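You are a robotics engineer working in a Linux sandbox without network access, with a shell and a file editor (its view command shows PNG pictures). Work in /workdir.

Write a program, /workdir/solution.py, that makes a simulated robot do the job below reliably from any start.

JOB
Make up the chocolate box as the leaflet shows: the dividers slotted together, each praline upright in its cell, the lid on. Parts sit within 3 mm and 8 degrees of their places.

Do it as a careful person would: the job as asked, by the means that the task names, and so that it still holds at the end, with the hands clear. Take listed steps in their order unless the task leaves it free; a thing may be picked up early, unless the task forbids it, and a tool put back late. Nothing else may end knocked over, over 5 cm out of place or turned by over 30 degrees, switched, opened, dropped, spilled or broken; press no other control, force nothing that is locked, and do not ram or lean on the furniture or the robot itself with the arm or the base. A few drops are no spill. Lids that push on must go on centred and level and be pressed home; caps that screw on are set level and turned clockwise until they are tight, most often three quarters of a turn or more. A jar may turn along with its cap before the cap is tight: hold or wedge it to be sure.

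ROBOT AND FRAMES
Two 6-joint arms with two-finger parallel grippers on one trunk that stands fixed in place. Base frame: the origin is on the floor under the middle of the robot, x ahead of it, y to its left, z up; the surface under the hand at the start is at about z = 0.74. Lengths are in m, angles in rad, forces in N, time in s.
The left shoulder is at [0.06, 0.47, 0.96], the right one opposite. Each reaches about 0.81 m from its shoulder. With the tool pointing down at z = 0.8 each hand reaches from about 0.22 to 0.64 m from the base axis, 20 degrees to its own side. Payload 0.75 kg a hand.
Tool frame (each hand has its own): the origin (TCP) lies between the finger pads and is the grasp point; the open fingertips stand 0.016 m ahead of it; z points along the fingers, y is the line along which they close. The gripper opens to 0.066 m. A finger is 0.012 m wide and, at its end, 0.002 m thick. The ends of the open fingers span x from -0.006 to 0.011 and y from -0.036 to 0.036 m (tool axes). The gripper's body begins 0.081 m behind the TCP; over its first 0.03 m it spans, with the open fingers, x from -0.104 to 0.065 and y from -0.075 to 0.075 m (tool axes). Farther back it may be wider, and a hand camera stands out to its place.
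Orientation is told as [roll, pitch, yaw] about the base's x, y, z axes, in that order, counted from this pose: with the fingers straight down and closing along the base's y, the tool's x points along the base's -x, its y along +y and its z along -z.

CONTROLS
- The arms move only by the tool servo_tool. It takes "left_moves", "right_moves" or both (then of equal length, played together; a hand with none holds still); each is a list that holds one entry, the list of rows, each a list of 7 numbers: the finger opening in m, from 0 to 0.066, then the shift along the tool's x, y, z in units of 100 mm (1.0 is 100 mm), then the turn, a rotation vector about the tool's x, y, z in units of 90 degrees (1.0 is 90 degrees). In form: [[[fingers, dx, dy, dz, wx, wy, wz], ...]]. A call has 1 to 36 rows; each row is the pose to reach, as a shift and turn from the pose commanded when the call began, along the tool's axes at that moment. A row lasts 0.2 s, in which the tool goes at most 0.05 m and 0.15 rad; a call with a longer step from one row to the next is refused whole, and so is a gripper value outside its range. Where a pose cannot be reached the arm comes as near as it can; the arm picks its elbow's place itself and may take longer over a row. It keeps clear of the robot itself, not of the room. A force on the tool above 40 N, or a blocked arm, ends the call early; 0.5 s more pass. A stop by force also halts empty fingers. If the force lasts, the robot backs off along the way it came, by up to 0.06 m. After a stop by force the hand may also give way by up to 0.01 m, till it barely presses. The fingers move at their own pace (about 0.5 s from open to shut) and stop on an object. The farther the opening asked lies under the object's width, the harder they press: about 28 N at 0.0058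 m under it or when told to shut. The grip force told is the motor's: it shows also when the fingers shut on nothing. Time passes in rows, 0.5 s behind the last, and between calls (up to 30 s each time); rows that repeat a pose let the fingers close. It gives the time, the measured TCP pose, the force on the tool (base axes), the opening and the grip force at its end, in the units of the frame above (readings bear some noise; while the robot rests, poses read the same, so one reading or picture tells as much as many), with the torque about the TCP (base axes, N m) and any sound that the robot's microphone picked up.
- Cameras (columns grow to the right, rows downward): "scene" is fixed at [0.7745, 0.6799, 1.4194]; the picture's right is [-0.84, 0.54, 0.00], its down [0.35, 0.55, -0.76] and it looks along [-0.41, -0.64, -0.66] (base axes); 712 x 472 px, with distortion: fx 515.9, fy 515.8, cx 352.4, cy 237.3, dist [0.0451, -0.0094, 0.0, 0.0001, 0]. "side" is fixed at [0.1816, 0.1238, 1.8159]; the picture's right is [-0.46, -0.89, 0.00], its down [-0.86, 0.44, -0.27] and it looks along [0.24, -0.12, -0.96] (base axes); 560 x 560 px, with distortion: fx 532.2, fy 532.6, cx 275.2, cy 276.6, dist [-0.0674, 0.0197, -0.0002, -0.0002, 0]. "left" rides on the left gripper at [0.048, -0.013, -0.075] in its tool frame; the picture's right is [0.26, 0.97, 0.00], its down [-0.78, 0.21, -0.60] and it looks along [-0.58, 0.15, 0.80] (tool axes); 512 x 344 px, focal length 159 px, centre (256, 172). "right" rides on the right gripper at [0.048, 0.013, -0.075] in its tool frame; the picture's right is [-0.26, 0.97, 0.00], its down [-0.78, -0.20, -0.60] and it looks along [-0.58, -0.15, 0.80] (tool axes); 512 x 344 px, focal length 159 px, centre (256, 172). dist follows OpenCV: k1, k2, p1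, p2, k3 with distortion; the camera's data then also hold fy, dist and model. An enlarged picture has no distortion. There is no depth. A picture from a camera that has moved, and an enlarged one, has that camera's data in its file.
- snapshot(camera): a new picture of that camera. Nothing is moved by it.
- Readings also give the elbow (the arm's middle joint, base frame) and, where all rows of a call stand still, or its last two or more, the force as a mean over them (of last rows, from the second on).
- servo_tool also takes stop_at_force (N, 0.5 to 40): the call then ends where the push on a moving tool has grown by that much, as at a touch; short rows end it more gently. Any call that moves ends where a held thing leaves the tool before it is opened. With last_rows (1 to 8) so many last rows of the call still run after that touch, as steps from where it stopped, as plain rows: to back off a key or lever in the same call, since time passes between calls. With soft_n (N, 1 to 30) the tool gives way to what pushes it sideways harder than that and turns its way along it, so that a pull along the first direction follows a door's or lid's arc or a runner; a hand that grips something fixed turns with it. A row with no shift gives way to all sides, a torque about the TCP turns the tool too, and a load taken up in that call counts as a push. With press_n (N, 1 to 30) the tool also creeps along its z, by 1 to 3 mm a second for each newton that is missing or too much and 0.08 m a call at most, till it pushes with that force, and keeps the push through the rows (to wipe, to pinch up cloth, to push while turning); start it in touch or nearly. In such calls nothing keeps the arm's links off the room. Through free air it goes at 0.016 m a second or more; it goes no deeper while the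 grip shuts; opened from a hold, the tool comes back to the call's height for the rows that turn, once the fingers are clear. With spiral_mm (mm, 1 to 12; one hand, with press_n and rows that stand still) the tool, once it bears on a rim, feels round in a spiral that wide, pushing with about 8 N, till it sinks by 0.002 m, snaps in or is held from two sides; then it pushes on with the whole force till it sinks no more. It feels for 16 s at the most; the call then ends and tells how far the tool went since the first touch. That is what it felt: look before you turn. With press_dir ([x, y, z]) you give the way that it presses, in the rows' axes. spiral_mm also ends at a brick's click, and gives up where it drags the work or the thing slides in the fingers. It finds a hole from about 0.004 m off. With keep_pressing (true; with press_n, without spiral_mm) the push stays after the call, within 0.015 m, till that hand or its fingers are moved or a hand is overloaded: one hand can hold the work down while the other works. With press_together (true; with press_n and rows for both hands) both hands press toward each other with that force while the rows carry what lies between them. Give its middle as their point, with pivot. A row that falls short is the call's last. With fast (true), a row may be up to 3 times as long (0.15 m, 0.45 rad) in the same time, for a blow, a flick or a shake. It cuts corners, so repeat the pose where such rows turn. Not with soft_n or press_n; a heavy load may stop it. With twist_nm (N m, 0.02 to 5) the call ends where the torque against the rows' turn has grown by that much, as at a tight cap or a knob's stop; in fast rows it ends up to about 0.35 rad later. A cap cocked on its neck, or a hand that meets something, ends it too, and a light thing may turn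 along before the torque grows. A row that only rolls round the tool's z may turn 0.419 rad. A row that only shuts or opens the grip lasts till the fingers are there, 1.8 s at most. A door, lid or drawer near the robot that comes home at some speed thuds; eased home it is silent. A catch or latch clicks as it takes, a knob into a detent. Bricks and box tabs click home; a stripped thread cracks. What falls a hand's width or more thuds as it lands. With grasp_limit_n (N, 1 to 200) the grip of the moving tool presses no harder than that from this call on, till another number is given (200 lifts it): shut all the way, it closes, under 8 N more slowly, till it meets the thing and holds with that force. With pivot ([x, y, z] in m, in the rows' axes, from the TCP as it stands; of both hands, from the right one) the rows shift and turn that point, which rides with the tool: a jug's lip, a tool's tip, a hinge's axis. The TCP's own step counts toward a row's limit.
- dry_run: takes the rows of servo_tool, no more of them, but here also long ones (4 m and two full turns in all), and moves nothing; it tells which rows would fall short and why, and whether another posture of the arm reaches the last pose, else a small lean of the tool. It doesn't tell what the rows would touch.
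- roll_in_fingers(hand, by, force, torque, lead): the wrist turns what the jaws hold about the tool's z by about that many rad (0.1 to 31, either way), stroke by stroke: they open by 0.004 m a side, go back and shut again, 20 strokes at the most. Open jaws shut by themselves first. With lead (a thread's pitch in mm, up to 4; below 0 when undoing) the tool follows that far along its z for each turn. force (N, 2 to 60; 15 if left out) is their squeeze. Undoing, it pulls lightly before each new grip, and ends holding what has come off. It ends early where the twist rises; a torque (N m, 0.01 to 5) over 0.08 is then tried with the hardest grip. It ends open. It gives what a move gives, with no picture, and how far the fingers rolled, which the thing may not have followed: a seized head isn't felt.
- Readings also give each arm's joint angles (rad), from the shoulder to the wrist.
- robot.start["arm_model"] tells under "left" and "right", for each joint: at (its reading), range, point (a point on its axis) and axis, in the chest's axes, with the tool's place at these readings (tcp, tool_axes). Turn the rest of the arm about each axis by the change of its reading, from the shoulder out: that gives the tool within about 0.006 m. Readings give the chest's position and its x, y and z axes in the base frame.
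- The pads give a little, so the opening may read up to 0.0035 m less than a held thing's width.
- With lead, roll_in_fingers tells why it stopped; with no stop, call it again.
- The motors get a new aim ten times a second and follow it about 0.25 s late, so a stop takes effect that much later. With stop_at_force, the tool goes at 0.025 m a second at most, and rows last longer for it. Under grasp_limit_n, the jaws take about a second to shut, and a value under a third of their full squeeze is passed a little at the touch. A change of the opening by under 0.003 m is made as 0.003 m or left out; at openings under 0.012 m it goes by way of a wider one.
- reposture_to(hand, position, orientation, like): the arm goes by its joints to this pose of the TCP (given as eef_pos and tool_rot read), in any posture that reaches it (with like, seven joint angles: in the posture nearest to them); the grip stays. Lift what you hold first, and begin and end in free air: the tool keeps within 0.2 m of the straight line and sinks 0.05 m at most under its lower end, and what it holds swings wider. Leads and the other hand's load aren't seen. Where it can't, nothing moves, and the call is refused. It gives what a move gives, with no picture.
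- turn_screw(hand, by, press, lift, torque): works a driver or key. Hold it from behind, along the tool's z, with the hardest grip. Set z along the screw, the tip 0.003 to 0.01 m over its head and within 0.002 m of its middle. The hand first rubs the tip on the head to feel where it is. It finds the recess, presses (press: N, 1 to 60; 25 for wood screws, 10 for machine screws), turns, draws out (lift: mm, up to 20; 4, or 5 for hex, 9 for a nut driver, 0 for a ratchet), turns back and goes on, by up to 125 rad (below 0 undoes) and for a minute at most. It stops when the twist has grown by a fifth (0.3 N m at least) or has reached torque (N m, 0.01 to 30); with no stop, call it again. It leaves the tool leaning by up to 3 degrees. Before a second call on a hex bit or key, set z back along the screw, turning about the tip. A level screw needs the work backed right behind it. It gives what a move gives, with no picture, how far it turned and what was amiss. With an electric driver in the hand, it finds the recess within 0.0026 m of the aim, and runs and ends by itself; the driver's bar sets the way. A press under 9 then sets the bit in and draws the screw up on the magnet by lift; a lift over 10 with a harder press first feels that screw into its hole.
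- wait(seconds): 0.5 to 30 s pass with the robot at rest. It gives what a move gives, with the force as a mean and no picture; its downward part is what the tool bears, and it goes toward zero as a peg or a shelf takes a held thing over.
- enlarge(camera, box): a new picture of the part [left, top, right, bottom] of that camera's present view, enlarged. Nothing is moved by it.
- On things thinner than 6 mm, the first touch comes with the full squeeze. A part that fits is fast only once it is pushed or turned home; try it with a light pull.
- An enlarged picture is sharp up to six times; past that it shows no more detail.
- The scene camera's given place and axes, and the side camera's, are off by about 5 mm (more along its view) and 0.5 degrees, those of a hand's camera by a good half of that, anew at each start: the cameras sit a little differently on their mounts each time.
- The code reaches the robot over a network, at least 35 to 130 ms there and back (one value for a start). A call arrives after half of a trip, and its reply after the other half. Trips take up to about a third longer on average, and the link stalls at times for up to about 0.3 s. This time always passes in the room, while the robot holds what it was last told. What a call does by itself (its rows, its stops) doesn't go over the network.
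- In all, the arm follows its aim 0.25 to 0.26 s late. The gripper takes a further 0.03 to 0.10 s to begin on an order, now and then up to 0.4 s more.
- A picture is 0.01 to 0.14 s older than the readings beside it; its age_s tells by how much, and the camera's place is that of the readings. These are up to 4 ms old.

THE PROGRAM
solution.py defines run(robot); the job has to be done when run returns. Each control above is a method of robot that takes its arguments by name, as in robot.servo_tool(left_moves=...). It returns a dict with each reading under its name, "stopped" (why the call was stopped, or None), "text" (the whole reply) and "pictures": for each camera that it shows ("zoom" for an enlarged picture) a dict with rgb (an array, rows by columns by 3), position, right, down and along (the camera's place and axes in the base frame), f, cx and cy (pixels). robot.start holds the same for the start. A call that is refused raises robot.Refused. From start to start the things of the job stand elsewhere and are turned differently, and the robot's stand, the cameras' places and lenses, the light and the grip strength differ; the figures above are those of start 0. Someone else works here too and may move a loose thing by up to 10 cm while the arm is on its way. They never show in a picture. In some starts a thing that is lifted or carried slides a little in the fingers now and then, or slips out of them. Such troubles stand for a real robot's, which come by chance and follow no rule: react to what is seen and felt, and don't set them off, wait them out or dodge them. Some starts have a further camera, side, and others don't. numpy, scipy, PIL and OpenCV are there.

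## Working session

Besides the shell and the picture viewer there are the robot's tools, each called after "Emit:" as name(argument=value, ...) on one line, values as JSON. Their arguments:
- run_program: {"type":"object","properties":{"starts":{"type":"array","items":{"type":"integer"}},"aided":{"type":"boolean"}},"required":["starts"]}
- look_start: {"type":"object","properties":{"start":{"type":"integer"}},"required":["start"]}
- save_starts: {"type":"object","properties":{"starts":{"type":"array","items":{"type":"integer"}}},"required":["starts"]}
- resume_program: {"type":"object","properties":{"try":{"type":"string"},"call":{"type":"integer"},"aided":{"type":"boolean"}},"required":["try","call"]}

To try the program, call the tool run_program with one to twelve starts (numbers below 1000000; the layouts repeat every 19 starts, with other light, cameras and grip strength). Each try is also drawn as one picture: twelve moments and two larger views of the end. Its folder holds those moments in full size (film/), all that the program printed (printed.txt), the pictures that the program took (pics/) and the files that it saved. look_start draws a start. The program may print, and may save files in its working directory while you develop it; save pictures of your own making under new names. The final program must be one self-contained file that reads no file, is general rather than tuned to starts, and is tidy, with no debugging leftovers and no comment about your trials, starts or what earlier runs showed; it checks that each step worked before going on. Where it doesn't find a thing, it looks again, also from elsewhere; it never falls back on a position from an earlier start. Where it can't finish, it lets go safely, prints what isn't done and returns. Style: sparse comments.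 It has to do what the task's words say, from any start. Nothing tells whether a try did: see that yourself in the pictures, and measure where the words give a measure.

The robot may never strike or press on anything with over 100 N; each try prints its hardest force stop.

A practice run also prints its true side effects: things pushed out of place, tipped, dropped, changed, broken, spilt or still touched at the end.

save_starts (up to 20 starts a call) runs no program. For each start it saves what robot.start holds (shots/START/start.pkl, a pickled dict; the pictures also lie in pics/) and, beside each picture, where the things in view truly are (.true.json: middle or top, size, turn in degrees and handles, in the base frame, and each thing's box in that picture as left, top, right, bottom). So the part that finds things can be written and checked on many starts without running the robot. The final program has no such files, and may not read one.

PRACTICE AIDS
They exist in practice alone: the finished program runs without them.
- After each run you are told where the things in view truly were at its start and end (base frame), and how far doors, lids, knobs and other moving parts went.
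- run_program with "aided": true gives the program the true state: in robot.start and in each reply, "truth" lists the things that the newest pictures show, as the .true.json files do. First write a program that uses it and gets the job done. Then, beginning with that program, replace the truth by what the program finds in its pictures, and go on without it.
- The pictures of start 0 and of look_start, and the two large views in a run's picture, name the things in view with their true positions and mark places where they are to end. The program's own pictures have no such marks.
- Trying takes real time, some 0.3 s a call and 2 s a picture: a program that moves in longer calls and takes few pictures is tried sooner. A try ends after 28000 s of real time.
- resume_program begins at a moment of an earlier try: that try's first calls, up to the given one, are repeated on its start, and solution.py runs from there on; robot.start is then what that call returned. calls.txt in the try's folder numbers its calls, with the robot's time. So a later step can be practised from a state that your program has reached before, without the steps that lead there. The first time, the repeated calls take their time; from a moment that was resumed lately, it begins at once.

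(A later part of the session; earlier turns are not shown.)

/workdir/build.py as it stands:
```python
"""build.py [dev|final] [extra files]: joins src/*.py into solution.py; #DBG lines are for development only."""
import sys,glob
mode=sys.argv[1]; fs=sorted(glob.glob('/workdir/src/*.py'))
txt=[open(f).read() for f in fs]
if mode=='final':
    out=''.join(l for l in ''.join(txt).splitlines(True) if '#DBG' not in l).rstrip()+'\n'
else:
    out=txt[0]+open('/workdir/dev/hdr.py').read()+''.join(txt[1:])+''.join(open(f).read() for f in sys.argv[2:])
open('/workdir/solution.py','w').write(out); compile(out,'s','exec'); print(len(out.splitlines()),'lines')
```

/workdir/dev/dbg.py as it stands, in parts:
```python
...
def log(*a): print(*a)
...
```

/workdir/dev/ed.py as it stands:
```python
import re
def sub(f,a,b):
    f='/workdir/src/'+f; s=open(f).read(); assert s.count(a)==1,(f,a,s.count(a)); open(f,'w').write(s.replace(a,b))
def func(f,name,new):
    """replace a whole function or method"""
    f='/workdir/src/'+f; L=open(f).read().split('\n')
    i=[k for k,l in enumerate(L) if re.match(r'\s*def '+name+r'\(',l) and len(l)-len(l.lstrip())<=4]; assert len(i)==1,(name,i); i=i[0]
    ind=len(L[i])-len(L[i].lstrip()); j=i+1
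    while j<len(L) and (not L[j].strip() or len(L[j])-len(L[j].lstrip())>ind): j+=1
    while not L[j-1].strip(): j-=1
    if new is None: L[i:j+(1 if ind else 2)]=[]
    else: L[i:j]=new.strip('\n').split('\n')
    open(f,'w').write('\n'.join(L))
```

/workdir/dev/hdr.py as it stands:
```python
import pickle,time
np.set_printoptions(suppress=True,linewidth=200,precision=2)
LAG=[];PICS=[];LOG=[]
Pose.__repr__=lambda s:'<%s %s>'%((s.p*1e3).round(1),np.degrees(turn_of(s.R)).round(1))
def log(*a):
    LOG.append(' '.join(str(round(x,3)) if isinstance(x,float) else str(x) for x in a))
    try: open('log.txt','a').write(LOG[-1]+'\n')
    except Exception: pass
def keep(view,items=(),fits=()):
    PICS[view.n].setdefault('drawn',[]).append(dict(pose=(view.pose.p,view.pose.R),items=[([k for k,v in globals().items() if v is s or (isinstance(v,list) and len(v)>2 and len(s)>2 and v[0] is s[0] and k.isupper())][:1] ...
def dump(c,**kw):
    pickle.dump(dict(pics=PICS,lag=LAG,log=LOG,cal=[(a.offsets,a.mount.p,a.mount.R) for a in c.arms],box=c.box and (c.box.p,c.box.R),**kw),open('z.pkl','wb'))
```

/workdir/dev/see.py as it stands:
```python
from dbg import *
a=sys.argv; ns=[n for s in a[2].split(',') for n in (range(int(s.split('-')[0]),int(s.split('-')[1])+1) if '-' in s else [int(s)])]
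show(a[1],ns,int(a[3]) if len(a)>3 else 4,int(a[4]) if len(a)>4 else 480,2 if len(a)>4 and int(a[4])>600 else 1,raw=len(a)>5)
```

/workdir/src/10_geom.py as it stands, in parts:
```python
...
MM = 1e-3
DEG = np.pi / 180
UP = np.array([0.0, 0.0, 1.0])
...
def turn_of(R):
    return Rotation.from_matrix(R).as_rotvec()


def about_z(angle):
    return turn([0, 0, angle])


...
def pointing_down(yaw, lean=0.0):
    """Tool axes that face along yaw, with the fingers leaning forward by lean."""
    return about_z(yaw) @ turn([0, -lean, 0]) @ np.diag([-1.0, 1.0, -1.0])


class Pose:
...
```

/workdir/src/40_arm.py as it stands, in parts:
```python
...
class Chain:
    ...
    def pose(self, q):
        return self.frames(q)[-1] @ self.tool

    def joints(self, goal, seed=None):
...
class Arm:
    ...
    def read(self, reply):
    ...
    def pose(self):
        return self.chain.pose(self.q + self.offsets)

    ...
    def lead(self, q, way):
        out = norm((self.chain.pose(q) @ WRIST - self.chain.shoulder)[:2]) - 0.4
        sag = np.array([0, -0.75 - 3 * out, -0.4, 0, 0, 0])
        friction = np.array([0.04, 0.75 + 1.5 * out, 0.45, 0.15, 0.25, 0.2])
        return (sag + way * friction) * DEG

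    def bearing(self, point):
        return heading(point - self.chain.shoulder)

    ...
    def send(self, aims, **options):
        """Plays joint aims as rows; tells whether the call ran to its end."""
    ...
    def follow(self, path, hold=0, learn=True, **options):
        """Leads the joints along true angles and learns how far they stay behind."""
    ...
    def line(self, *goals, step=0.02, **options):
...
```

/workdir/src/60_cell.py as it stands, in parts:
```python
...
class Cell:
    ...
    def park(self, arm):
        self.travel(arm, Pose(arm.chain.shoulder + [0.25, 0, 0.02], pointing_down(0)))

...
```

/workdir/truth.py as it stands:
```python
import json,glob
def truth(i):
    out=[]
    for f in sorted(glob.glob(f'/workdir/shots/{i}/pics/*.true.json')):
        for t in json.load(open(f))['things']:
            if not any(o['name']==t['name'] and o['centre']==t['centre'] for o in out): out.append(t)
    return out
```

```bash
cd /workdir && cat runs/012_start*/log.txt
```

```text
[0.3602, 0.0403, 0.8293] [-0.002, 0.0, -0.906] [0.96, 0.738, 0.0, 1.216, 0.002, 1.187, 0.052]
arr lag  0.28 -0.36 -0.40  0.03 -0.03  0.07 | q  0.00  0.00  0.00  0.00  0.00  0.00 | raw  0.00  0.00  0.00  0.00  0.00  0.00 [0. 0. 0.] [ 0.8 -0.9  3.2] 5.8
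wait lag  0.26 -0.46 -0.39  0.02 -0.05  0.05 | q  0.02  0.10 -0.01  0.01  0.02  0.02 | raw  0.11  0.11  0.11  0.00 -0.11  0.00 [-0.3  0.1 -0.9] [0.3 0.5 3.3] 8.4
wait lag  0.24 -0.45 -0.52  0.02  0.06  0.03 | q  0.04  0.09  0.11  0.01 -0.09  0.04 | raw  0.11  0.11  0.11  0.00 -0.11  0.00 [-0.6  0.2 -1.4] [-1.2  0.8  2.6] 11.0
wait lag  0.23 -0.45 -0.58  0.02  0.07  0.13 | q  0.05  0.09  0.18  0.01 -0.10 -0.07 | raw  0.11  0.23  0.11  0.00 -0.11  0.00 [-0.9  0.4 -1.7] [-0.8  2.5  2.4] 13.6
zero lag  0.16 -0.47 -0.81  0.14  0.37 -0.21 | q  0.12  0.11  0.41 -0.12 -0.40  0.28 | raw  0.11  0.23  0.40 -0.11 -0.40  0.23 [-1.2  0.5 -3. ] [ 4.  -4.2  2.2] 14.6
zero lag  0.16 -0.46 -0.87  0.14  0.42 -0.21 | q  0.12  0.10  0.47 -0.12 -0.45  0.28 | raw  0.11  0.23  0.40 -0.11 -0.52  0.23 [-1.3  0.6 -3.2] [ 0.8 -0.1  3.1] 15.4
zero lag  0.16 -0.47 -0.88  0.14  0.44 -0.10 | q  0.12  0.11  0.47 -0.12 -0.46  0.16 | raw  0.11  0.23  0.40 -0.11 -0.40  0.23 [-1.3  0.6 -3.3] [-0.7  2.3  1.4] 16.3
zero lag  0.16 -0.45 -0.94  0.14  0.48 -0.10 | q  0.12  0.09  0.53 -0.12 -0.50  0.17 | raw  0.11  0.23  0.40 -0.11 -0.40  0.23 [-1.4  0.7 -3.4] [-1.4  1.2  1. ] 17.1
centre lag  0.00 -1.21 -0.30  0.12 -0.02 -0.05 | q  0.12  0.18  0.43 -0.24 -0.48  0.21 | raw  0.11  0.23  0.52 -0.23 -0.52  0.34 [-0.9  0.7 -3.7] [ 5.4 -7.7  0.6] 18.1
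wait lag -0.02 -1.18 -0.39  0.19  0.04 -0.09 | q  0.14  0.15  0.52 -0.30 -0.54  0.25 | raw  0.17  0.23  0.52 -0.29 -0.63  0.34 [-1.   0.9 -3.9] [ 2.6 -4.6  0.6] 20.7
wait lag -0.02 -1.16 -0.44  0.19  0.08 -0.09 | q  0.14  0.13  0.58 -0.30 -0.58  0.26 | raw  0.17  0.23  0.63 -0.29 -0.63  0.34 [-1.1  1.  -4. ] [ 3.1 -3.6  0.8] 23.3
zero lag -0.02 -1.13 -0.50  0.19  0.10 -0.09 | q  0.15  0.10  0.63 -0.30 -0.60  0.26 | raw  0.17  0.23  0.63 -0.29 -0.63  0.34 [-1.2  1.1 -4. ] [ 3.  -3.5 -0.8] 24.1
zero lag -0.02 -1.14 -0.50  0.19  0.11 -0.09 | q  0.15  0.11  0.63 -0.30 -0.62  0.26 | raw  0.17  0.23  0.63 -0.29 -0.63  0.34 [-1.2  1.1 -4.1] [ 1.4 -3.4  0.1] 24.9
zero lag -0.02 -1.14 -0.50  0.19  0.11 -0.09 | q  0.15  0.11  0.63 -0.30 -0.62  0.26 | raw  0.17  0.23  0.63 -0.29 -0.63  0.34 [-1.2  1.1 -4.1] [ 2.5 -2.9  0.2] 25.7
zero lag -0.02 -1.13 -0.53  0.19  0.13 -0.09 | q  0.14  0.10  0.67 -0.30 -0.63  0.25 | raw  0.17  0.23  0.63 -0.29 -0.63  0.34 [-1.2  1.2 -4.1] [ 3.  -2.8 -0.8] 26.6
tiny lag -0.02 -1.11 -0.55  0.19  0.14 -0.21 | q  0.15  0.09  0.69 -0.30 -0.64  0.38 | raw  0.17  0.23  0.63 -0.29 -0.63  0.40 [-1.3  1.2 -4.1] [ 3.  -4.3 -0.9] 27.4
tiny lag -0.01 -1.11 -0.55  0.19  0.14 -0.21 | q  0.15  0.09  0.69 -0.30 -0.64  0.38 | raw  0.17  0.23  0.63 -0.29 -0.63  0.40 [-1.3  1.2 -4.1] [ 3.6 -4.9 -1.2] 28.2
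tiny lag -0.00 -1.10 -0.58  0.19  0.15 -0.22 | q  0.16  0.07  0.71 -0.30 -0.65  0.39 | raw  0.17  0.23  0.63 -0.29 -0.63  0.40 [-1.4  1.2 -4.1] [-2.   2.1 -0.1] 29.0
tiny lag  0.01 -1.10 -0.58  0.19  0.15 -0.22 | q  0.16  0.07  0.71 -0.30 -0.65  0.39 | raw  0.17  0.23  0.63 -0.29 -0.63  0.40 [-1.4  1.2 -4.1] [-1.   1.4  0. ] 29.8
tiny lag  0.01 -1.12 -0.54  0.19  0.13 -0.23 | q  0.16  0.09  0.68 -0.30 -0.64  0.39 | raw  0.17  0.23  0.63 -0.29 -0.63  0.40 [-1.4  1.1 -4.1] [-1.4  2.5 -0.9] 30.6
tiny lag  0.03 -1.12 -0.52  0.19  0.11 -0.22 | q  0.15  0.09  0.65 -0.30 -0.61  0.38 | raw  0.17  0.23  0.63 -0.29 -0.63  0.40 [-1.3  1.1 -4. ] [-1.8  3.5 -0.4] 31.4
roll lag  0.02 -1.15 -0.51  0.12  0.13  0.40 | q  0.16  0.12  0.64 -0.24 -0.63  0.77 | raw  0.17  0.23  0.63 -0.23 -0.63  0.80 [-1.5  0.9 -4.2] [ 2.  -3.2  1.1] 32.3
roll lag  0.05 -1.15 -0.51 -0.01  0.14  0.16 | q  0.13  0.12  0.65 -0.11 -0.64  2.01 | raw  0.17  0.11  0.63 -0.11 -0.63  2.01 [-1.6  0.8 -4.2] [ 1.1 -0.9  0.1] 33.2
roll lag  0.05 -1.15 -0.51 -0.01  0.14  0.36 | q  0.13  0.12  0.65 -0.11 -0.64  2.81 | raw  0.17  0.11  0.63 -0.11 -0.63  2.92 [-1.6  0.8 -4.2] [ 2.5 -4.   0.7] 34.0
roll lag  0.05 -1.15 -0.52 -0.01  0.14  0.16 | q  0.13  0.12  0.65 -0.10 -0.65  4.01 | raw  0.17  0.11  0.63 -0.11 -0.63  4.13 [-1.6  0.8 -4.2] [ 0.3 -0.9 -1.2] 34.9
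roll lag  0.05 -1.15 -0.52 -0.01  0.14  0.41 | q  0.13  0.12  0.65 -0.10 -0.65  4.75 | raw  0.17  0.11  0.63 -0.11 -0.63  4.81 [-1.6  0.8 -4.2] [ 1.7 -2.1 -0.7] 35.7
roll lag  0.03 -1.14 -0.53 -0.02  0.15  0.47 | q  0.15  0.11  0.66 -0.10 -0.65  5.69 | raw  0.17  0.11  0.63  0.00 -0.63  5.73 [-1.8  0.7 -4.2] [ 1.5 -0.6 -0.9] 36.5
pitch lag  0.08 -1.13 -0.53  0.04  0.28  0.21 | q  0.11  0.10  0.66 -0.16 -0.63  5.95 | raw  0.17  0.11  0.63 -0.23 -0.63  6.13 [-1.3  1.1 -4.1] [ 4.8 -5.9  0.2] 37.3
pitch lag  0.03 -1.09 -0.54 -0.07  0.13  0.15 | q  0.15  0.06  0.67 -0.05 -0.33  6.01 | raw  0.17  0.11  0.63  0.00 -0.29  6.02 [-2.5  1.5 -3.8] [ 1.1 -2.9 -0.8] 38.2
pitch lag  0.04 -1.07 -0.57 -0.07  0.29  0.16 | q  0.14  0.04  0.70 -0.05 -0.34  6.01 | raw  0.17  0.11  0.74  0.00 -0.29  6.02 [-2.5  1.6 -3.8] [ 1.7 -3.9 -0.4] 39.1
pitch lag  0.02 -1.08 -0.59  0.01  0.16  0.22 | q  0.17  0.05  0.72 -0.12 -0.06  5.94 | raw  0.17  0.11  0.74 -0.11  0.00  6.02 [-3.1  2.5 -3.9] [ 0.5 -0.5 -1.1] 39.9
pitch lag  0.02 -1.06 -0.62  0.01  0.33  0.23 | q  0.16  0.03  0.75 -0.12 -0.08  5.94 | raw  0.17  0.11  0.74 -0.11  0.00  6.02 [-3.1  2.6 -3.9] [ 1.1 -2.  -1.1] 40.7
pitch lag  0.01 -1.05 -0.64  0.01  0.49  0.22 | q  0.17  0.02  0.77 -0.12 -0.09  5.95 | raw  0.17  0.11  0.74 -0.11  0.00  6.02 [-3.2  2.6 -3.9] [ 0.  -1.  -1.3] 41.5
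pitch lag  0.01 -1.05 -0.63  0.10  0.45  0.19 | q  0.17  0.03  0.76 -0.22  0.10  5.98 | raw  0.17  0.11  0.74 -0.23  0.11  6.02 [-3.3  3.3 -3.9] [ 0.8 -1.8 -1.6] 42.4
pitch lag  0.02 -1.04 -0.66  0.10  0.61  0.19 | q  0.16  0.01  0.80 -0.22  0.09  5.97 | raw  0.17  0.11  0.74 -0.23  0.17  6.02 [-3.3  3.4 -3.9] [ 0.8 -1.1 -0.4] 43.2
pitch hold lag  0.04 -1.08 -0.87 -0.12  0.40  0.35 | q  0.15  0.05  1.00  0.01  0.45  5.81 | raw  0.17  0.11  1.03  0.00  0.52  5.90 [-5.2  5.1 -5.2] [-3.3  4.6 -1.9] 44.4
pitch hold lag  0.03 -1.08 -0.83 -0.12  0.51  0.35 | q  0.15  0.05  0.96  0.01  0.49  5.82 | raw  0.17  0.11  0.92  0.00  0.52  5.90 [-5.2  5.  -5. ] [-2.8  4.4 -1.6] 45.6
pitch hold lag  0.01 -1.06 -0.62  0.03 -0.11  0.21 | q  0.17  0.03  0.75 -0.15  1.26  5.95 | raw  0.17  0.11  0.74 -0.11  1.32  5.90 [-5.8  6.4 -3.8] [-5.9  8.3 -1.6] 46.9
pitch hold lag  0.01 -1.10 -0.53  0.03 -0.01  0.21 | q  0.18  0.07  0.66 -0.15  1.31  5.96 | raw  0.17  0.11  0.74 -0.11  1.32  5.90 [-5.7  6.2 -3.7] [-2.9  4.7  0.4] 48.1
pitch hold lag  0.01 -1.10 -0.50  0.03  0.12  0.22 | q  0.17  0.07  0.64 -0.15  1.33  5.95 | raw  0.17  0.11  0.74 -0.11  1.32  5.90 [-5.6  6.2 -3.6] [ 2.8 -3.2 -0.1] 49.3
pitch hold lag  0.02 -1.09 -0.54  0.03  0.29  0.23 | q  0.16  0.06  0.67 -0.15  1.30  5.94 | raw  0.17  0.11  0.74 -0.11  1.32  5.90 [-5.6  6.3 -3.7] [ 1.9 -2.6  0. ] 50.5
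pitch hold lag  0.03 -1.02 -0.50  0.03  0.04 -0.16 | q  0.15 -0.01  0.63 -0.14  1.71  6.33 | raw  0.17  0.11  0.52 -0.11  1.78  6.30 [-6.1  7.2 -2.8] [-3.8  4.3 -0.2] 51.7
pitch hold lag  0.04 -1.03 -0.48  0.03  0.18 -0.15 | q  0.14  0.00  0.61 -0.14  1.72  6.32 | raw  0.17  0.11  0.52 -0.23  1.78  6.30 [-6.   7.2 -2.8] [-2.3  2.4 -1.1] 52.9
```

```bash
cd /workdir/dev && python3 see.py 010_start23 63,64,67,68,79,80,83,84,85,86,97,98 4 490
```

```text
(no output)
```

View /workdir/v/a.png

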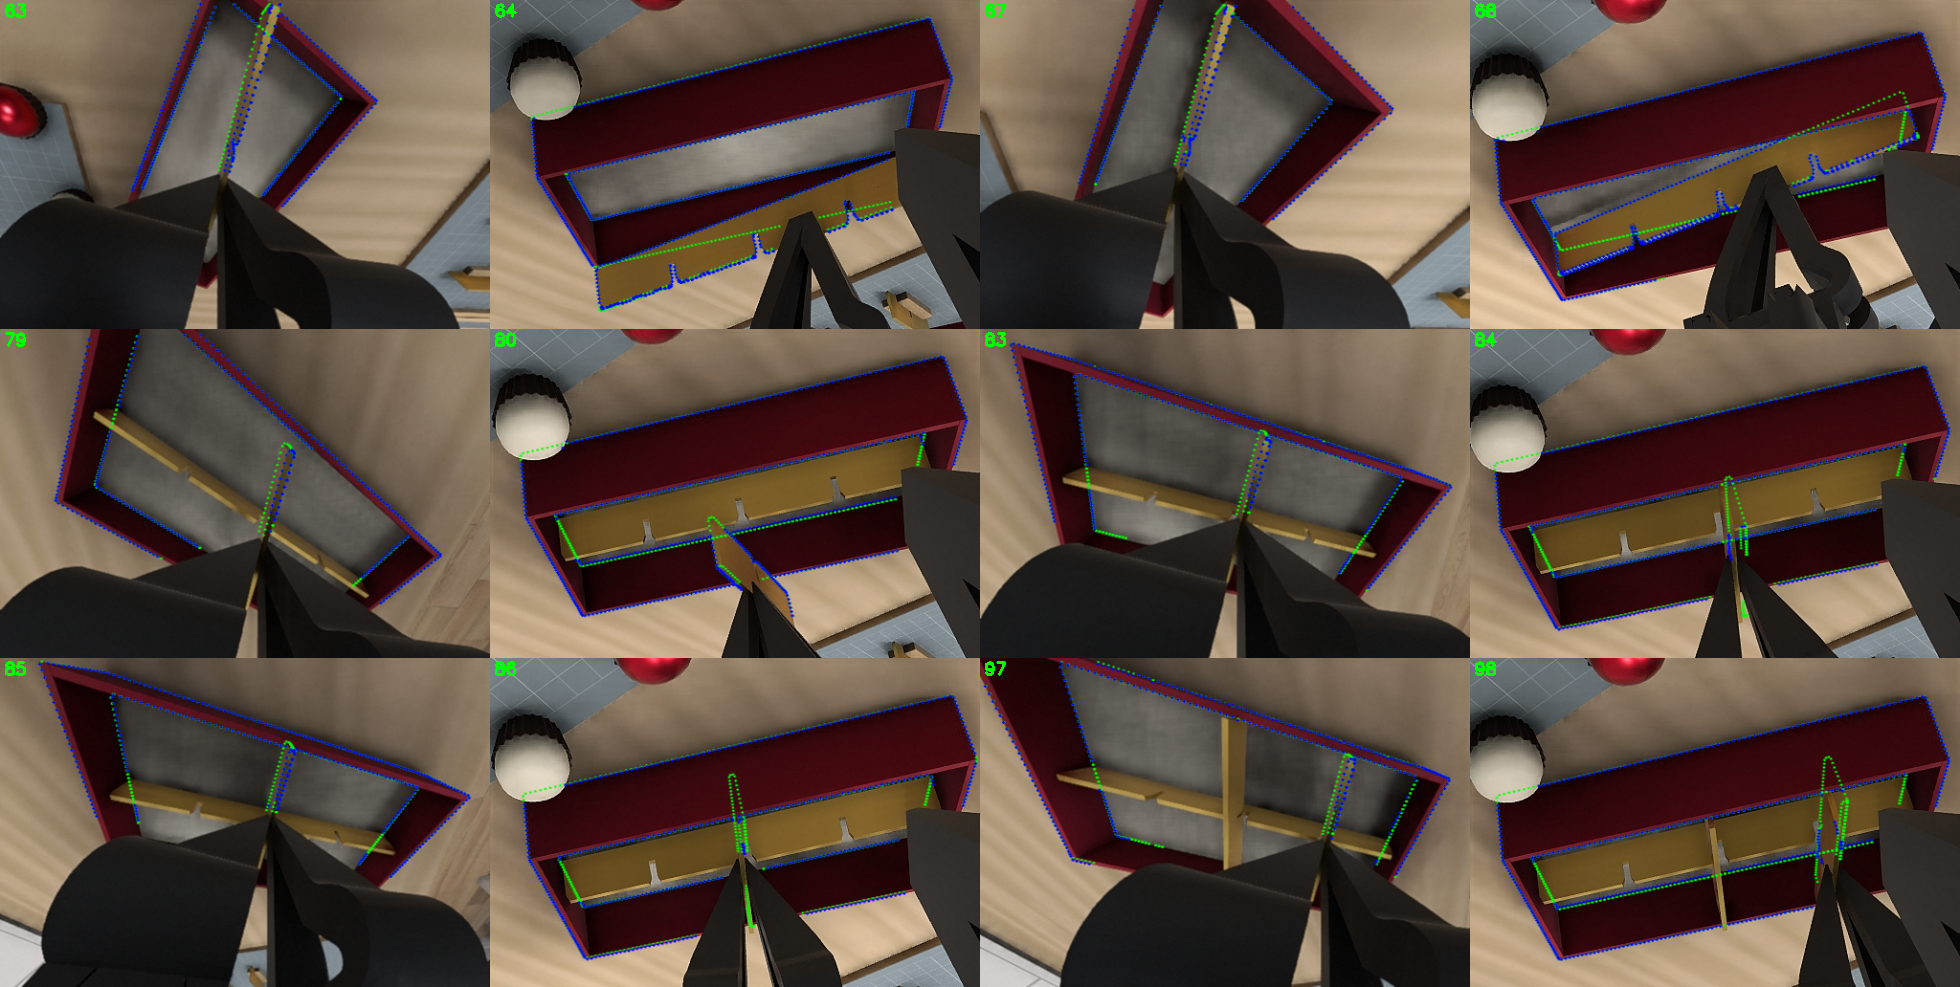

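```bash
cd /workdir/dev && python3 - <<'E'
from ed import *
sub('40_arm.py',"friction = np.array([0.04, 0.75 + 1.5 * out, 0.45, 0.15, 0.25, 0.2])","friction = np.array([0.1, 0.75 + 1.5 * out, 0.32, 0.2, 0.27, 0.22])")
func('40_arm.py','settle','''
    def slopes(self, point):
        """How each joint moves a point of the tool outward, sideways and up, and how it turns the tool about z."""
        frames = self.chain.frames(self.q + self.offsets)
        axes = np.array([f.R @ axis for f, axis in zip(frames, self.chain.axes)])
        pivots = np.array([f @ pivot for f, pivot in zip(frames, self.chain.points)])
        R = about_z(self.bearing(self.pose.p))
        return np.c_[np.cross(axes, self.pose @ point - pivots) @ R, axes[:, 2]].T, R

    def nudge(self, change, rows=1, **options):
        """Moves only the joints that have a change; the others rest in the middle of their friction."""
        self.way = np.sign(change)
        start, aim = self.q + self.lead(self.q, self.way), self.q + change + self.lead(self.q, self.way)
        return self.send([start + (aim - start) * k / rows for k in range(1, rows + 1)], **options)

    def trim(self, goal, point=(0, 0, 0), within=(0.6 * MM, 0.6 * MM, 1.2 * MM, 0.6 * DEG), tries=14):
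        """The joints stick and slip by a millimetre or so: tries again with as few as will do."""
        extra = np.zeros(6)
        for attempt in range(tries):
            slopes, R = self.slopes(point)
            miss = np.r_[(goal @ point - self.pose @ point) @ R, turn_of(goal.R @ self.pose.R.T)[2]]
            TRIM.append((attempt,miss/[MM,MM,MM,DEG],np.degrees(self.aim-self.q)))  #DBG
            if (np.abs(miss) < np.array(within) * (1 + max(attempt - tries / 2, 0) / tries * 2)).all():
                return True
            change = np.zeros(6)
            for axis, joint in ((3, 5), (2, 1), (0, 4), (1, 0)):
                if abs(miss[axis]) > 0.85 * within[axis]:
                    change[joint] = np.clip(miss[axis] / slopes[axis, joint], -2 * DEG, 2 * DEG)
                    miss -= slopes[:, joint] * change[joint]
            before, extra = self.q, extra * (np.sign(extra) == np.sign(change))
            self.nudge(change + extra)
            stuck = (self.q - before) * np.sign(change) < 0.4 * np.abs(change)
            extra = stuck * (extra + np.sign(change) * np.array([0.06, 0.12, 0.1, 0.1, 0.12, 0.15]) * DEG)
        return False

    def dip(self, point, depth):
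        """The shoulder's turn that lowers a point of the tool by depth, and where that takes the point."""
        slopes, R = self.slopes(point)
        change = -depth / slopes[2, 1] * np.eye(6)[1]
        return change, R @ slopes[:3] @ change
''')
s=open('hdr.py').read().replace("LAG=[];","LAG=[];TRIM=[];"); open('hdr.py','w').write(s)
s=open('dbg.py').read().replace("LAG=[];","LAG=[];TRIM=[];",1); open('dbg.py','w').write(s)
E
cd .. && cat > dev/x3.py <<'E'
def run(robot):
    c=Cell(robot); c.park(c.right); a=c.left; rng=np.random.default_rng(0); pt=np.array([0,0,.03])
    for k in range(14):
        P=Pose([0.36+rng.uniform(-.02,.02),0.04+rng.uniform(-.02,.02),0.83],pointing_down(-0.9+(k%2)*1.57)); a.opening=0.02
        a.line(P+UP*.015); a.line(P); TRIM.clear(); ok=a.trim(P,pt)
        s=' '.join('%.1f,%.1f,%.1f'%tuple(t[1][:3]) for t in TRIM)
        p0=a.pose@pt; R=a.slopes(pt)[1]; mode=k%3
        if mode<2: ch,sh=a.dip(pt,.004); a.nudge(ch,rows=1+2*mode)
        else: sh=-UP*.004; a.line(a.pose+sh,step=.002)
        log(ok,len(TRIM)-1,'mode',mode,'dip err',((a.pose@pt-p0-sh)@R*1e3).round(1),'tilt',np.degrees(turn_of(P.R@a.pose.R.T)).round(1),'|',s)
E
python3 build.py dev dev/x3.py
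```

```text
1187 lines
```

Emit:
run_program(starts=[19,23], aided=true)

```text
start 19: the program ran to its end; ended at 119 s after 94 calls; force stops 0; side effects: none; picture: runs/013_start19/film.png
truly, at the start (base frame, m): chocolate box middle [0.457, 0.015, 0.755], turned -112.0 degrees; long divider middle [0.558, 0.287, 0.756], turned -102.0 degrees; short divider middle [0.507, 0.38, 0.756], turned -102.0 degrees; short divider middle [0.482, 0.263, 0.756], turned -102.0 degrees; short divider middle [0.416, 0.267, 0.756], turned -102.0 degrees; red praline middle [0.374, -0.179, 0.756], turned -118.0 degrees; gold praline middle [0.29, -0.151, 0.753], turned -178.0 degrees; blue praline middle [0.31, -0.217, 0.757], turned -153.0 degrees; white praline middle [0.507, -0.338, 0.756], turned 77.0 degrees; blue praline middle [0.583, -0.221, 0.757], turned -34.0 degrees; white praline middle [0.521, -0.279, 0.756], turned 93.0 degrees; gold praline middle [0.326, -0.328, 0.756], turned 179.0 degrees; red praline middle [0.418, -0.289, 0.756], turned 136.0 degrees; chocolate box lid middle [0.354, 0.351, 0.765], turned -102.0 degrees; chocolate box parts board middle [0.456, -0.265, 0.743], turned -77.0 degrees; chocolate box parts board middle [0.45, 0.331, 0.746], turned -102.0 degrees
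truly, at the end (base frame, m): chocolate box middle [0.457, 0.015, 0.755], turned -112.0 degrees; long divider middle [0.558, 0.287, 0.756], turned -102.0 degrees; short divider middle [0.507, 0.38, 0.756], turned -102.0 degrees; short divider middle [0.482, 0.263, 0.756], turned -102.0 degrees; short divider middle [0.416, 0.267, 0.756], turned -102.0 degrees; red praline middle [0.374, -0.179, 0.756], turned -118.0 degrees; gold praline middle [0.29, -0.151, 0.753], turned -178.0 degrees; blue praline middle [0.31, -0.217, 0.757], turned -153.0 degrees; white praline middle [0.507, -0.338, 0.756], turned 77.0 degrees; blue praline middle [0.583, -0.221, 0.757], turned -34.0 degrees; white praline middle [0.521, -0.279, 0.756], turned 93.0 degrees; gold praline middle [0.326, -0.328, 0.756], turned 179.0 degrees; red praline middle [0.418, -0.289, 0.756], turned 136.0 degrees; chocolate box lid middle [0.354, 0.351, 0.765], turned -102.0 degrees; chocolate box parts board middle [0.45, 0.331, 0.746], turned -102.0 degrees; chocolate box parts board middle [0.456, -0.265, 0.743], turned -77.0 degrees

start 23: the program ran to its end; ended at 123 s after 105 calls; force stops 0; side effects: none; picture: runs/013_start23/film.png
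truly, at the start (base frame, m): chocolate box middle [0.498, 0.15, 0.755], turned 138.0 degrees; long divider middle [0.539, 0.391, 0.756], turned -93.0 degrees; short divider middle [0.473, 0.474, 0.756], turned -93.0 degrees; short divider middle [0.467, 0.354, 0.756], turned -93.0 degrees; short divider middle [0.402, 0.348, 0.756], turned -93.0 degrees; red praline middle [0.33, -0.011, 0.756], turned 171.0 degrees; gold praline middle [0.404, -0.213, 0.756], turned -50.0 degrees; blue praline middle [0.594, -0.226, 0.757], turned 154.0 degrees; white praline middle [0.414, -0.277, 0.756], turned -54.0 degrees; blue praline middle [0.459, -0.21, 0.757], turned -151.0 degrees; white praline middle [0.39, -0.005, 0.756], turned 64.0 degrees; gold praline middle [0.595, -0.165, 0.756], turned 29.0 degrees; red praline middle [0.544, -0.14, 0.756], turned 108.0 degrees; chocolate box lid middle [0.363, 0.488, 0.765], turned -29.0 degrees; chocolate box parts board middle [0.459, -0.148, 0.743], turned -97.0 degrees; chocolate box parts board middle [0.425, 0.417, 0.746], turned -93.0 degrees
truly, at the end (base frame, m): chocolate box middle [0.498, 0.15, 0.755], turned 138.0 degrees; long divider middle [0.539, 0.391, 0.756], turned -93.0 degrees; short divider middle [0.473, 0.474, 0.756], turned -93.0 degrees; short divider middle [0.467, 0.354, 0.756], turned -93.0 degrees; short divider middle [0.402, 0.348, 0.756], turned -93.0 degrees; red praline middle [0.33, -0.011, 0.756], turned 171.0 degrees; gold praline middle [0.404, -0.213, 0.756], turned -50.0 degrees; blue praline middle [0.594, -0.226, 0.757], turned 154.0 degrees; white praline middle [0.414, -0.277, 0.756], turned -54.0 degrees; blue praline middle [0.459, -0.21, 0.757], turned -151.0 degrees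; white praline middle [0.39, -0.005, 0.756], turned 64.0 degrees; gold praline middle [0.595, -0.165, 0.756], turned 29.0 degrees; red praline middle [0.544, -0.14, 0.756], turned 108.0 degrees; chocolate box lid middle [0.363, 0.488, 0.765], turned -29.0 degrees; chocolate box parts board middle [0.459, -0.148, 0.743], turned -97.0 degrees; chocolate box parts board middle [0.425, 0.417, 0.746], turned -93.0 degrees
```

```bash
cd /workdir && cat runs/013_start*/log.txt | cut -c1-230
```

```text
True 3 mode 0 dip err [ 0.4  0.2 -1.8] tilt [-0.3 -0.2  0.2] | -1.1,1.1,-0.6 1.9,1.1,-0.2 0.7,-0.5,-0.2 0.5,-0.5,-0.3
True 0 mode 1 dip err [-3.7 -0.  -5.4] tilt [-0.5 -0.4 -0.3] | -0.2,-0.2,-1.0
True 0 mode 2 dip err [-0.4  0.  -1.3] tilt [ 0.1 -0.3  0.1] | -0.1,-0.6,-0.1
True 8 mode 0 dip err [ 0.  -0.1 -1.4] tilt [-0.6 -0.3  0.2] | -1.7,-1.0,2.4 1.6,0.1,3.1 1.5,0.2,2.8 1.1,0.2,2.3 -0.5,0.5,-1.3 0.0,0.5,2.1 1.3,0.5,2.5 1.5,0.5,2.0 -0.0,0.4,-0.1
True 4 mode 1 dip err [-2.1  0.2 -3.9] tilt [-0.3 -0.4 -0.3] | 1.0,0.5,-1.1 0.6,0.1,1.2 1.8,0.3,0.4 -1.0,0.5,0.1 -0.2,0.1,0.2
True 0 mode 2 dip err [ 0.5 -0.6 -0.1] tilt [0.1 0.1 0. ] | -0.1,0.1,-0.6
True 7 mode 0 dip err [-0.8 -0.3 -1.8] tilt [-0.8 -0.5  0. ] | -1.2,1.3,0.3 1.7,-1.5,0.8 0.0,-1.5,0.8 -0.1,-0.9,0.8 -0.1,-0.8,0.8 -0.1,-0.8,0.7 -0.2,-0.8,0.6 -0.3,-0.3,0.6
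True 8 mode 1 dip err [-0.6  0.2 -3.2] tilt [-0.4  0.1 -0.4] | 1.1,2.1,0.8 -0.8,1.7,2.1 1.6,1.4,2.1 0.8,0.9,1.8 1.0,0.3,1.6 0.9,0.3,1.3 -1.6,0.4,0.8 0.9,0.2,0.5 -0.2,0.5,0.5
True 7 mode 2 dip err [ 0.1  0.3 -0.9] tilt [-0.2  0.6  0.2] | 0.8,-0.2,1.4 0.6,-0.3,2.5 1.2,-0.3,2.2 -0.8,-0.5,-0.5 0.8,-0.5,-1.0 -0.9,-1.2,-0.9 -0.2,-0.7,-0.4 0.4,-0.6,-0.4
True 7 mode 0 dip err [-0.7  0.2 -1.5] tilt [-0.9 -0.7  0.2] | -1.4,1.3,0.3 1.4,0.7,0.7 -0.8,-0.4,0.6 0.0,-0.8,0.6 0.5,-0.7,0.5 0.5,-0.7,0.5 0.4,-0.6,0.5 0.3,0.2,0.4
True 0 mode 1 dip err [-0.6  0.  -2.5] tilt [-0.3 -0.1  0.5] | -0.1,0.4,1.2
True 2 mode 2 dip err [-0.2  0.3 -0.2] tilt [-0.2 -0.  -0.3] | 0.3,-0.7,-0.1 1.7,-0.2,1.8 0.5,-0.3,0.6
True 0 mode 0 dip err [-1.7 -0.3 -3.9] tilt [-0.9 -1.   0.2] | 0.2,0.4,1.2
True 5 mode 1 dip err [ 0.5  0.1 -0.8] tilt [ 0.  -0.   0.5] | -0.9,0.9,-1.3 0.7,0.4,1.8 0.7,0.7,0.4 -0.9,0.1,1.4 2.8,0.3,1.3 0.2,0.3,0.9
True 8 mode 0 dip err [-1.9 -0.2 -5. ] tilt [-1.  -0.9 -0.2] | -1.4,1.6,0.4 -0.2,0.5,1.5 1.0,0.3,1.4 0.6,0.3,1.1 0.6,0.4,1.0 -1.6,0.2,0.6 -0.6,0.2,0.9 -0.6,0.2,0.9 -0.5,0.1,1.0
True 1 mode 1 dip err [-0.3 -0.2 -2.7] tilt [-0.6 -0.3 -0.1] | -0.5,0.7,0.2 0.4,0.5,1.0
True 7 mode 2 dip err [-1.3  0.3 -1.2] tilt [-0.3 -0.3 -0.5] | -0.3,-0.2,2.1 0.4,-0.6,2.6 0.9,-0.6,2.3 1.1,1.0,2.1 0.6,0.8,0.5 -0.8,0.1,0.3 -0.3,0.6,0.5 0.1,0.6,0.5
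True 6 mode 0 dip err [-1.5 -0.  -3.8] tilt [-0.6 -0.6 -0.3] | -1.4,0.8,-0.7 2.5,0.8,-0.0 0.9,0.2,-0.2 -0.7,-0.3,0.5 1.3,0.2,0.6 -1.4,-0.1,0.5 -0.1,0.2,0.5
True 9 mode 1 dip err [-1.8 -0.3 -3.9] tilt [-1.2 -1.2  0.2] | -1.4,-0.2,-1.3 1.4,-0.1,2.6 0.6,-0.2,1.8 0.2,-0.2,1.4 -0.7,-0.2,-0.5 0.1,0.4,-1.9 -1.0,0.4,1.6 1.2,-0.2,1.3 -0.9,-0.5,0.6 -0.2,-0.4,0.6
True 3 mode 2 dip err [ 0.1  0.1 -0.6] tilt [ 0.2  0.  -0.3] | -0.9,1.4,-1.6 0.1,1.0,2.1 0.5,0.8,1.6 0.3,-0.6,-0.2
True 8 mode 0 dip err [-0.5 -0.1 -0.1] tilt [-0.4 -0.4  0.2] | -1.6,-0.6,0.2 0.0,-0.4,-1.8 -0.3,-0.2,1.8 1.1,-1.0,1.1 -0.9,-0.8,-0.6 -0.3,-1.5,0.6 -0.1,-0.9,1.1 0.1,-0.8,2.0 0.2,-0.7,0.6
True 1 mode 1 dip err [-0.7 -0.1 -1.6] tilt [ 0.1  0.2 -0.2] | 0.7,-0.1,-0.4 -0.0,-0.4,0.7
True 2 mode 2 dip err [-2.  -0.2 -1.5] tilt [-0.3 -0.4  0.2] | -0.7,0.4,-1.0 0.9,0.7,-0.1 0.6,0.4,-0.6
True 1 mode 0 dip err [-1.1  0.  -3.2] tilt [-0.5 -0.1 -0.1] | -0.3,1.9,-1.3 -0.3,0.5,0.3
True 9 mode 1 dip err [-0.4 -0.  -1.7] tilt [-0.8 -0.3  0.5] | -1.1,0.3,0.1 1.2,0.5,-1.7 0.4,0.6,2.4 0.4,-0.2,2.3 0.4,-0.5,1.8 1.4,-0.7,1.5 -0.6,-0.6,0.1 1.0,-0.4,0.3 -1.2,-0.8,-0.0 0.2,-0.6,-0.0
True 3 mode 2 dip err [-0.2 -0.2  0.3] tilt [-0.  -0.2  0.1] | -1.0,0.2,0.1 2.8,0.3,0.9 1.4,-0.1,0.6 0.2,-0.1,0.5
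True 3 mode 0 dip err [-0.5  0.1 -0.3] tilt [-0.2 -0.1  0.1] | -2.6,0.1,-2.2 2.8,-0.1,3.6 0.1,0.3,2.3 0.4,0.3,-0.3
True 1 mode 1 dip err [-0.3  0.1 -1.5] tilt [-0.5 -0.5 -0.2] | -2.8,-0.5,0.8 -0.2,0.0,0.9
```

```bash
cd /workdir/dev && python3 - <<'E'
from ed import *
func('40_arm.py','nudge',None); func('40_arm.py','dip',None)
sub('40_arm.py',"        extra = np.zeros(6)\n        for attempt","        for attempt")
sub('40_arm.py','''            before, extra = self.q, extra * (np.sign(extra) == np.sign(change))
            self.nudge(change + extra)
            stuck = (self.q - before) * np.sign(change) < 0.4 * np.abs(change)
            extra = stuck * (extra + np.sign(change) * np.array([0.06, 0.12, 0.1, 0.1, 0.12, 0.15]) * DEG)
''','''            change = np.sign(change) * np.maximum(GAIN * np.abs(change), 0.065 * DEG)
            self.follow([self.q + self.offsets + change], learn=False)
''')
E
cd .. && cat > dev/x3.py <<'E'
def run(robot):
    global GAIN
    c=Cell(robot); c.park(c.right); a=c.left; rng=np.random.default_rng(0); pt=np.array([0,0,.03]); N={}; E={}
    for k in range(36):
        P=Pose([0.36+rng.uniform(-.02,.02),0.04+rng.uniform(-.02,.02),0.80],pointing_down(-0.9+(k%2)*1.57))+UP*.02; a.opening=0.02
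        GAIN=(0.5,0.8)[k//2%2]
        a.line(P+UP*.015); a.line(P); TRIM.clear(); ok=a.trim(P,pt); N.setdefault(GAIN,[]).append(len(TRIM)-1)
        p0=a.pose@pt; R=a.slopes(pt)[1]; mode=k%3; sh=-UP*.005
        if mode==2:
            a.way[1]=a.way[1]; top=a.chain.joints(a.pose+sh,a.q); q=a.q+(top-a.q)*[0,1,1,0,1,0]; a.follow([a.q+(q-a.q)*j/3 for j in (1,2,3)] ,hold=2)
        else: a.line(a.pose+sh,step=(.002,.006)[mode])
        E.setdefault(mode,[]).append((a.pose@pt-p0-sh)@R*1e3)
    for g in N: log(g,N[g])
    for m in E:
        for j in range(3): log('mode',m,'rtz'[j],np.array(E[m])[:,j].round(1))
E
python3 build.py dev dev/x3.py
```

```text
1177 lines
```

Emit:
run_program(starts=[19,23], aided=true)

```text
start 19: the program ran to its end; ended at 329 s after 265 calls; force stops 0; side effects: none; picture: runs/014_start19/film.png
truly, at the start (base frame, m): chocolate box middle [0.457, 0.015, 0.755], turned -112.0 degrees; long divider middle [0.558, 0.287, 0.756], turned -102.0 degrees; short divider middle [0.507, 0.38, 0.756], turned -102.0 degrees; short divider middle [0.482, 0.263, 0.756], turned -102.0 degrees; short divider middle [0.416, 0.267, 0.756], turned -102.0 degrees; red praline middle [0.374, -0.179, 0.756], turned -118.0 degrees; gold praline middle [0.29, -0.151, 0.753], turned -178.0 degrees; blue praline middle [0.31, -0.217, 0.757], turned -153.0 degrees; white praline middle [0.507, -0.338, 0.756], turned 77.0 degrees; blue praline middle [0.583, -0.221, 0.757], turned -34.0 degrees; white praline middle [0.521, -0.279, 0.756], turned 93.0 degrees; gold praline middle [0.326, -0.328, 0.756], turned 179.0 degrees; red praline middle [0.418, -0.289, 0.756], turned 136.0 degrees; chocolate box lid middle [0.354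, 0.351, 0.765], turned -102.0 degrees; chocolate box parts board middle [0.456, -0.265, 0.743], turned -77.0 degrees; chocolate box parts board middle [0.45, 0.331, 0.746], turned -102.0 degrees
truly, at the end (base frame, m): chocolate box middle [0.457, 0.015, 0.755], turned -112.0 degrees; long divider middle [0.558, 0.287, 0.756], turned -102.0 degrees; short divider middle [0.507, 0.38, 0.756], turned -102.0 degrees; short divider middle [0.482, 0.263, 0.756], turned -102.0 degrees; short divider middle [0.416, 0.267, 0.756], turned -102.0 degrees; red praline middle [0.374, -0.179, 0.756], turned -118.0 degrees; gold praline middle [0.29, -0.151, 0.753], turned -178.0 degrees; blue praline middle [0.31, -0.217, 0.757], turned -153.0 degrees; white praline middle [0.507, -0.338, 0.756], turned 77.0 degrees; blue praline middle [0.583, -0.221, 0.757], turned -34.0 degrees; white praline middle [0.521, -0.279, 0.756], turned 93.0 degrees; gold praline middle [0.326, -0.328, 0.756], turned 179.0 degrees; red praline middle [0.418, -0.289, 0.756], turned 136.0 degrees; chocolate box lid middle [0.354, 0.351, 0.765], turned -102.0 degrees; chocolate box parts board middle [0.45, 0.331, 0.746], turned -102.0 degrees; chocolate box parts board middle [0.456, -0.265, 0.743], turned -77.0 degrees

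start 23: the program ran to its end; ended at 346 s after 306 calls; force stops 0; side effects: none; picture: runs/014_start23/film.png
truly, at the start (base frame, m): chocolate box middle [0.498, 0.15, 0.755], turned 138.0 degrees; long divider middle [0.539, 0.391, 0.756], turned -93.0 degrees; short divider middle [0.473, 0.474, 0.756], turned -93.0 degrees; short divider middle [0.467, 0.354, 0.756], turned -93.0 degrees; short divider middle [0.402, 0.348, 0.756], turned -93.0 degrees; red praline middle [0.33, -0.011, 0.756], turned 171.0 degrees; gold praline middle [0.404, -0.213, 0.756], turned -50.0 degrees; blue praline middle [0.594, -0.226, 0.757], turned 154.0 degrees; white praline middle [0.414, -0.277, 0.756], turned -54.0 degrees; blue praline middle [0.459, -0.21, 0.757], turned -151.0 degrees; white praline middle [0.39, -0.005, 0.756], turned 64.0 degrees; gold praline middle [0.595, -0.165, 0.756], turned 29.0 degrees; red praline middle [0.544, -0.14, 0.756], turned 108.0 degrees; chocolate box lid middle [0.363, 0.488, 0.765], turned -29.0 degrees; chocolate box parts board middle [0.459, -0.148, 0.743], turned -97.0 degrees; chocolate box parts board middle [0.425, 0.417, 0.746], turned -93.0 degrees
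truly, at the end (base frame, m): chocolate box middle [0.498, 0.15, 0.755], turned 138.0 degrees; long divider middle [0.539, 0.391, 0.756], turned -93.0 degrees; short divider middle [0.473, 0.474, 0.756], turned -93.0 degrees; short divider middle [0.467, 0.354, 0.756], turned -93.0 degrees; short divider middle [0.402, 0.348, 0.756], turned -93.0 degrees; red praline middle [0.33, -0.011, 0.756], turned 171.0 degrees; gold praline middle [0.404, -0.213, 0.756], turned -50.0 degrees; blue praline middle [0.594, -0.226, 0.757], turned 154.0 degrees; white praline middle [0.414, -0.277, 0.756], turned -54.0 degrees; blue praline middle [0.459, -0.21, 0.757], turned -151.0 degrees; white praline middle [0.39, -0.005, 0.756], turned 64.0 degrees; gold praline middle [0.595, -0.165, 0.756], turned 29.0 degrees; red praline middle [0.544, -0.14, 0.756], turned 108.0 degrees; chocolate box lid middle [0.363, 0.488, 0.765], turned -29.0 degrees; chocolate box parts board middle [0.459, -0.148, 0.743], turned -97.0 degrees; chocolate box parts board middle [0.425, 0.417, 0.746], turned -93.0 degrees
```

```bash
cd /workdir && cat runs/014_start*/log.txt | cut -c1-230
```

```text
0.5 [1, 3, 6, 4, 5, 0, 4, 0, 5, 0, 3, 11, 8, 1, 6, 8, 8, 5]
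0.8 [1, 5, 3, 6, 4, 9, 8, 1, 0, 0, 4, 0, 1, 3, 8, 6, 13, 5]
mode 0 r [ 1.3 -1.2  1.4  0.1 -0.1 -0.7 -0.8  0.5  0.5 -1.3  1.   1.9]
mode 0 t [ 0.2 -0.2 -1.  -0.1 -0.1 -1.  -0.1  0.7 -0.1 -0.4  0.4  0.1]
mode 0 z [ 1.  -2.5  0.3  0.6  0.3 -1.2 -0.7 -0.4 -1.1 -1.6  0.6  0.2]
mode 1 r [ 0.4  1.3 -0.2 -0.4  0.8  1.5  0.4 -0.  -2.4  1.7 -0.3  3. ]
mode 1 t [ 0.1 -0.7 -0.2  0.7  0.   0.5  1.6  0.8  0.4 -0.1 -0.   0. ]
mode 1 z [ 0.3  0.8 -0.6 -1.6  1.3  1.4  0.1 -1.7 -1.2  3.1 -1.8  2.9]
mode 2 r [ 0.2 -0.1  1.9  0.9  1.  -0.  -1.  -0.4  1.5  1.3  0.2  1.3]
mode 2 t [-0.   0.6 -0.3 -0.1  0.5 -0.  -0.4 -0.2 -0.8 -0.1 -0.7  0.4]
mode 2 z [ 0.4  0.1  1.6 -0.6 -0.8  0.5 -0.8 -1.8  0.7  1.5 -0.7  1.6]
0.5 [12, 4, 7, 1, 8, 1, 3, 3, 7, 6, 5, 10, 5, 0, 0, 11, 5, 7]
0.8 [7, 12, 4, 5, 8, 6, 0, 8, 1, 7, 4, 7, 9, 13, 6, 3, 2, 0]
mode 0 r [ 0.4  4.2  0.1  1.2 -0.1  2.2  0.6 -0.7  1.9  1.9  0.4  0.8]
mode 0 t [-0.2 -0.7 -0.3 -0.1  1.9  0.7 -0.2 -0.2  0.   4.1 -0.9  0.8]
mode 0 z [-0.2  2.5  0.3  2.2 -0.4  1.9 -0.3 -1.  -0.5  0.9  1.4 -0.2]
mode 1 r [-0.6  0.  -0.1 -0.2  2.2 -1.2  1.4 -0.4 -0.2 -0.4 -0.5 -0.8]
mode 1 t [ 0.6 -0.5 -0.   0.2  1.4  0.7 -0.1  0.  -0.5 -0.1  0.9  0. ]
mode 1 z [-0.9 -1.  -3.4 -3.4  1.9 -0.9 -0.5 -0.9 -0.6 -1.3 -0.7 -1.4]
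mode 2 r [ 1.9  0.1  0.5 -2.6 -0.1  1.  -0.5  2.2 -0.2  1.9  0.7  0.8]
mode 2 t [-0.  -0.6  0.5 -0.4 -0.  -0.5 -0.6  0.2  0.1  1.6  0.3 -0.3]
mode 2 z [ 1.3  1.6 -0.7 -2.5 -1.8 -0.1  0.3  0.7 -3.3  1.2 -0.4 -0.6]
```

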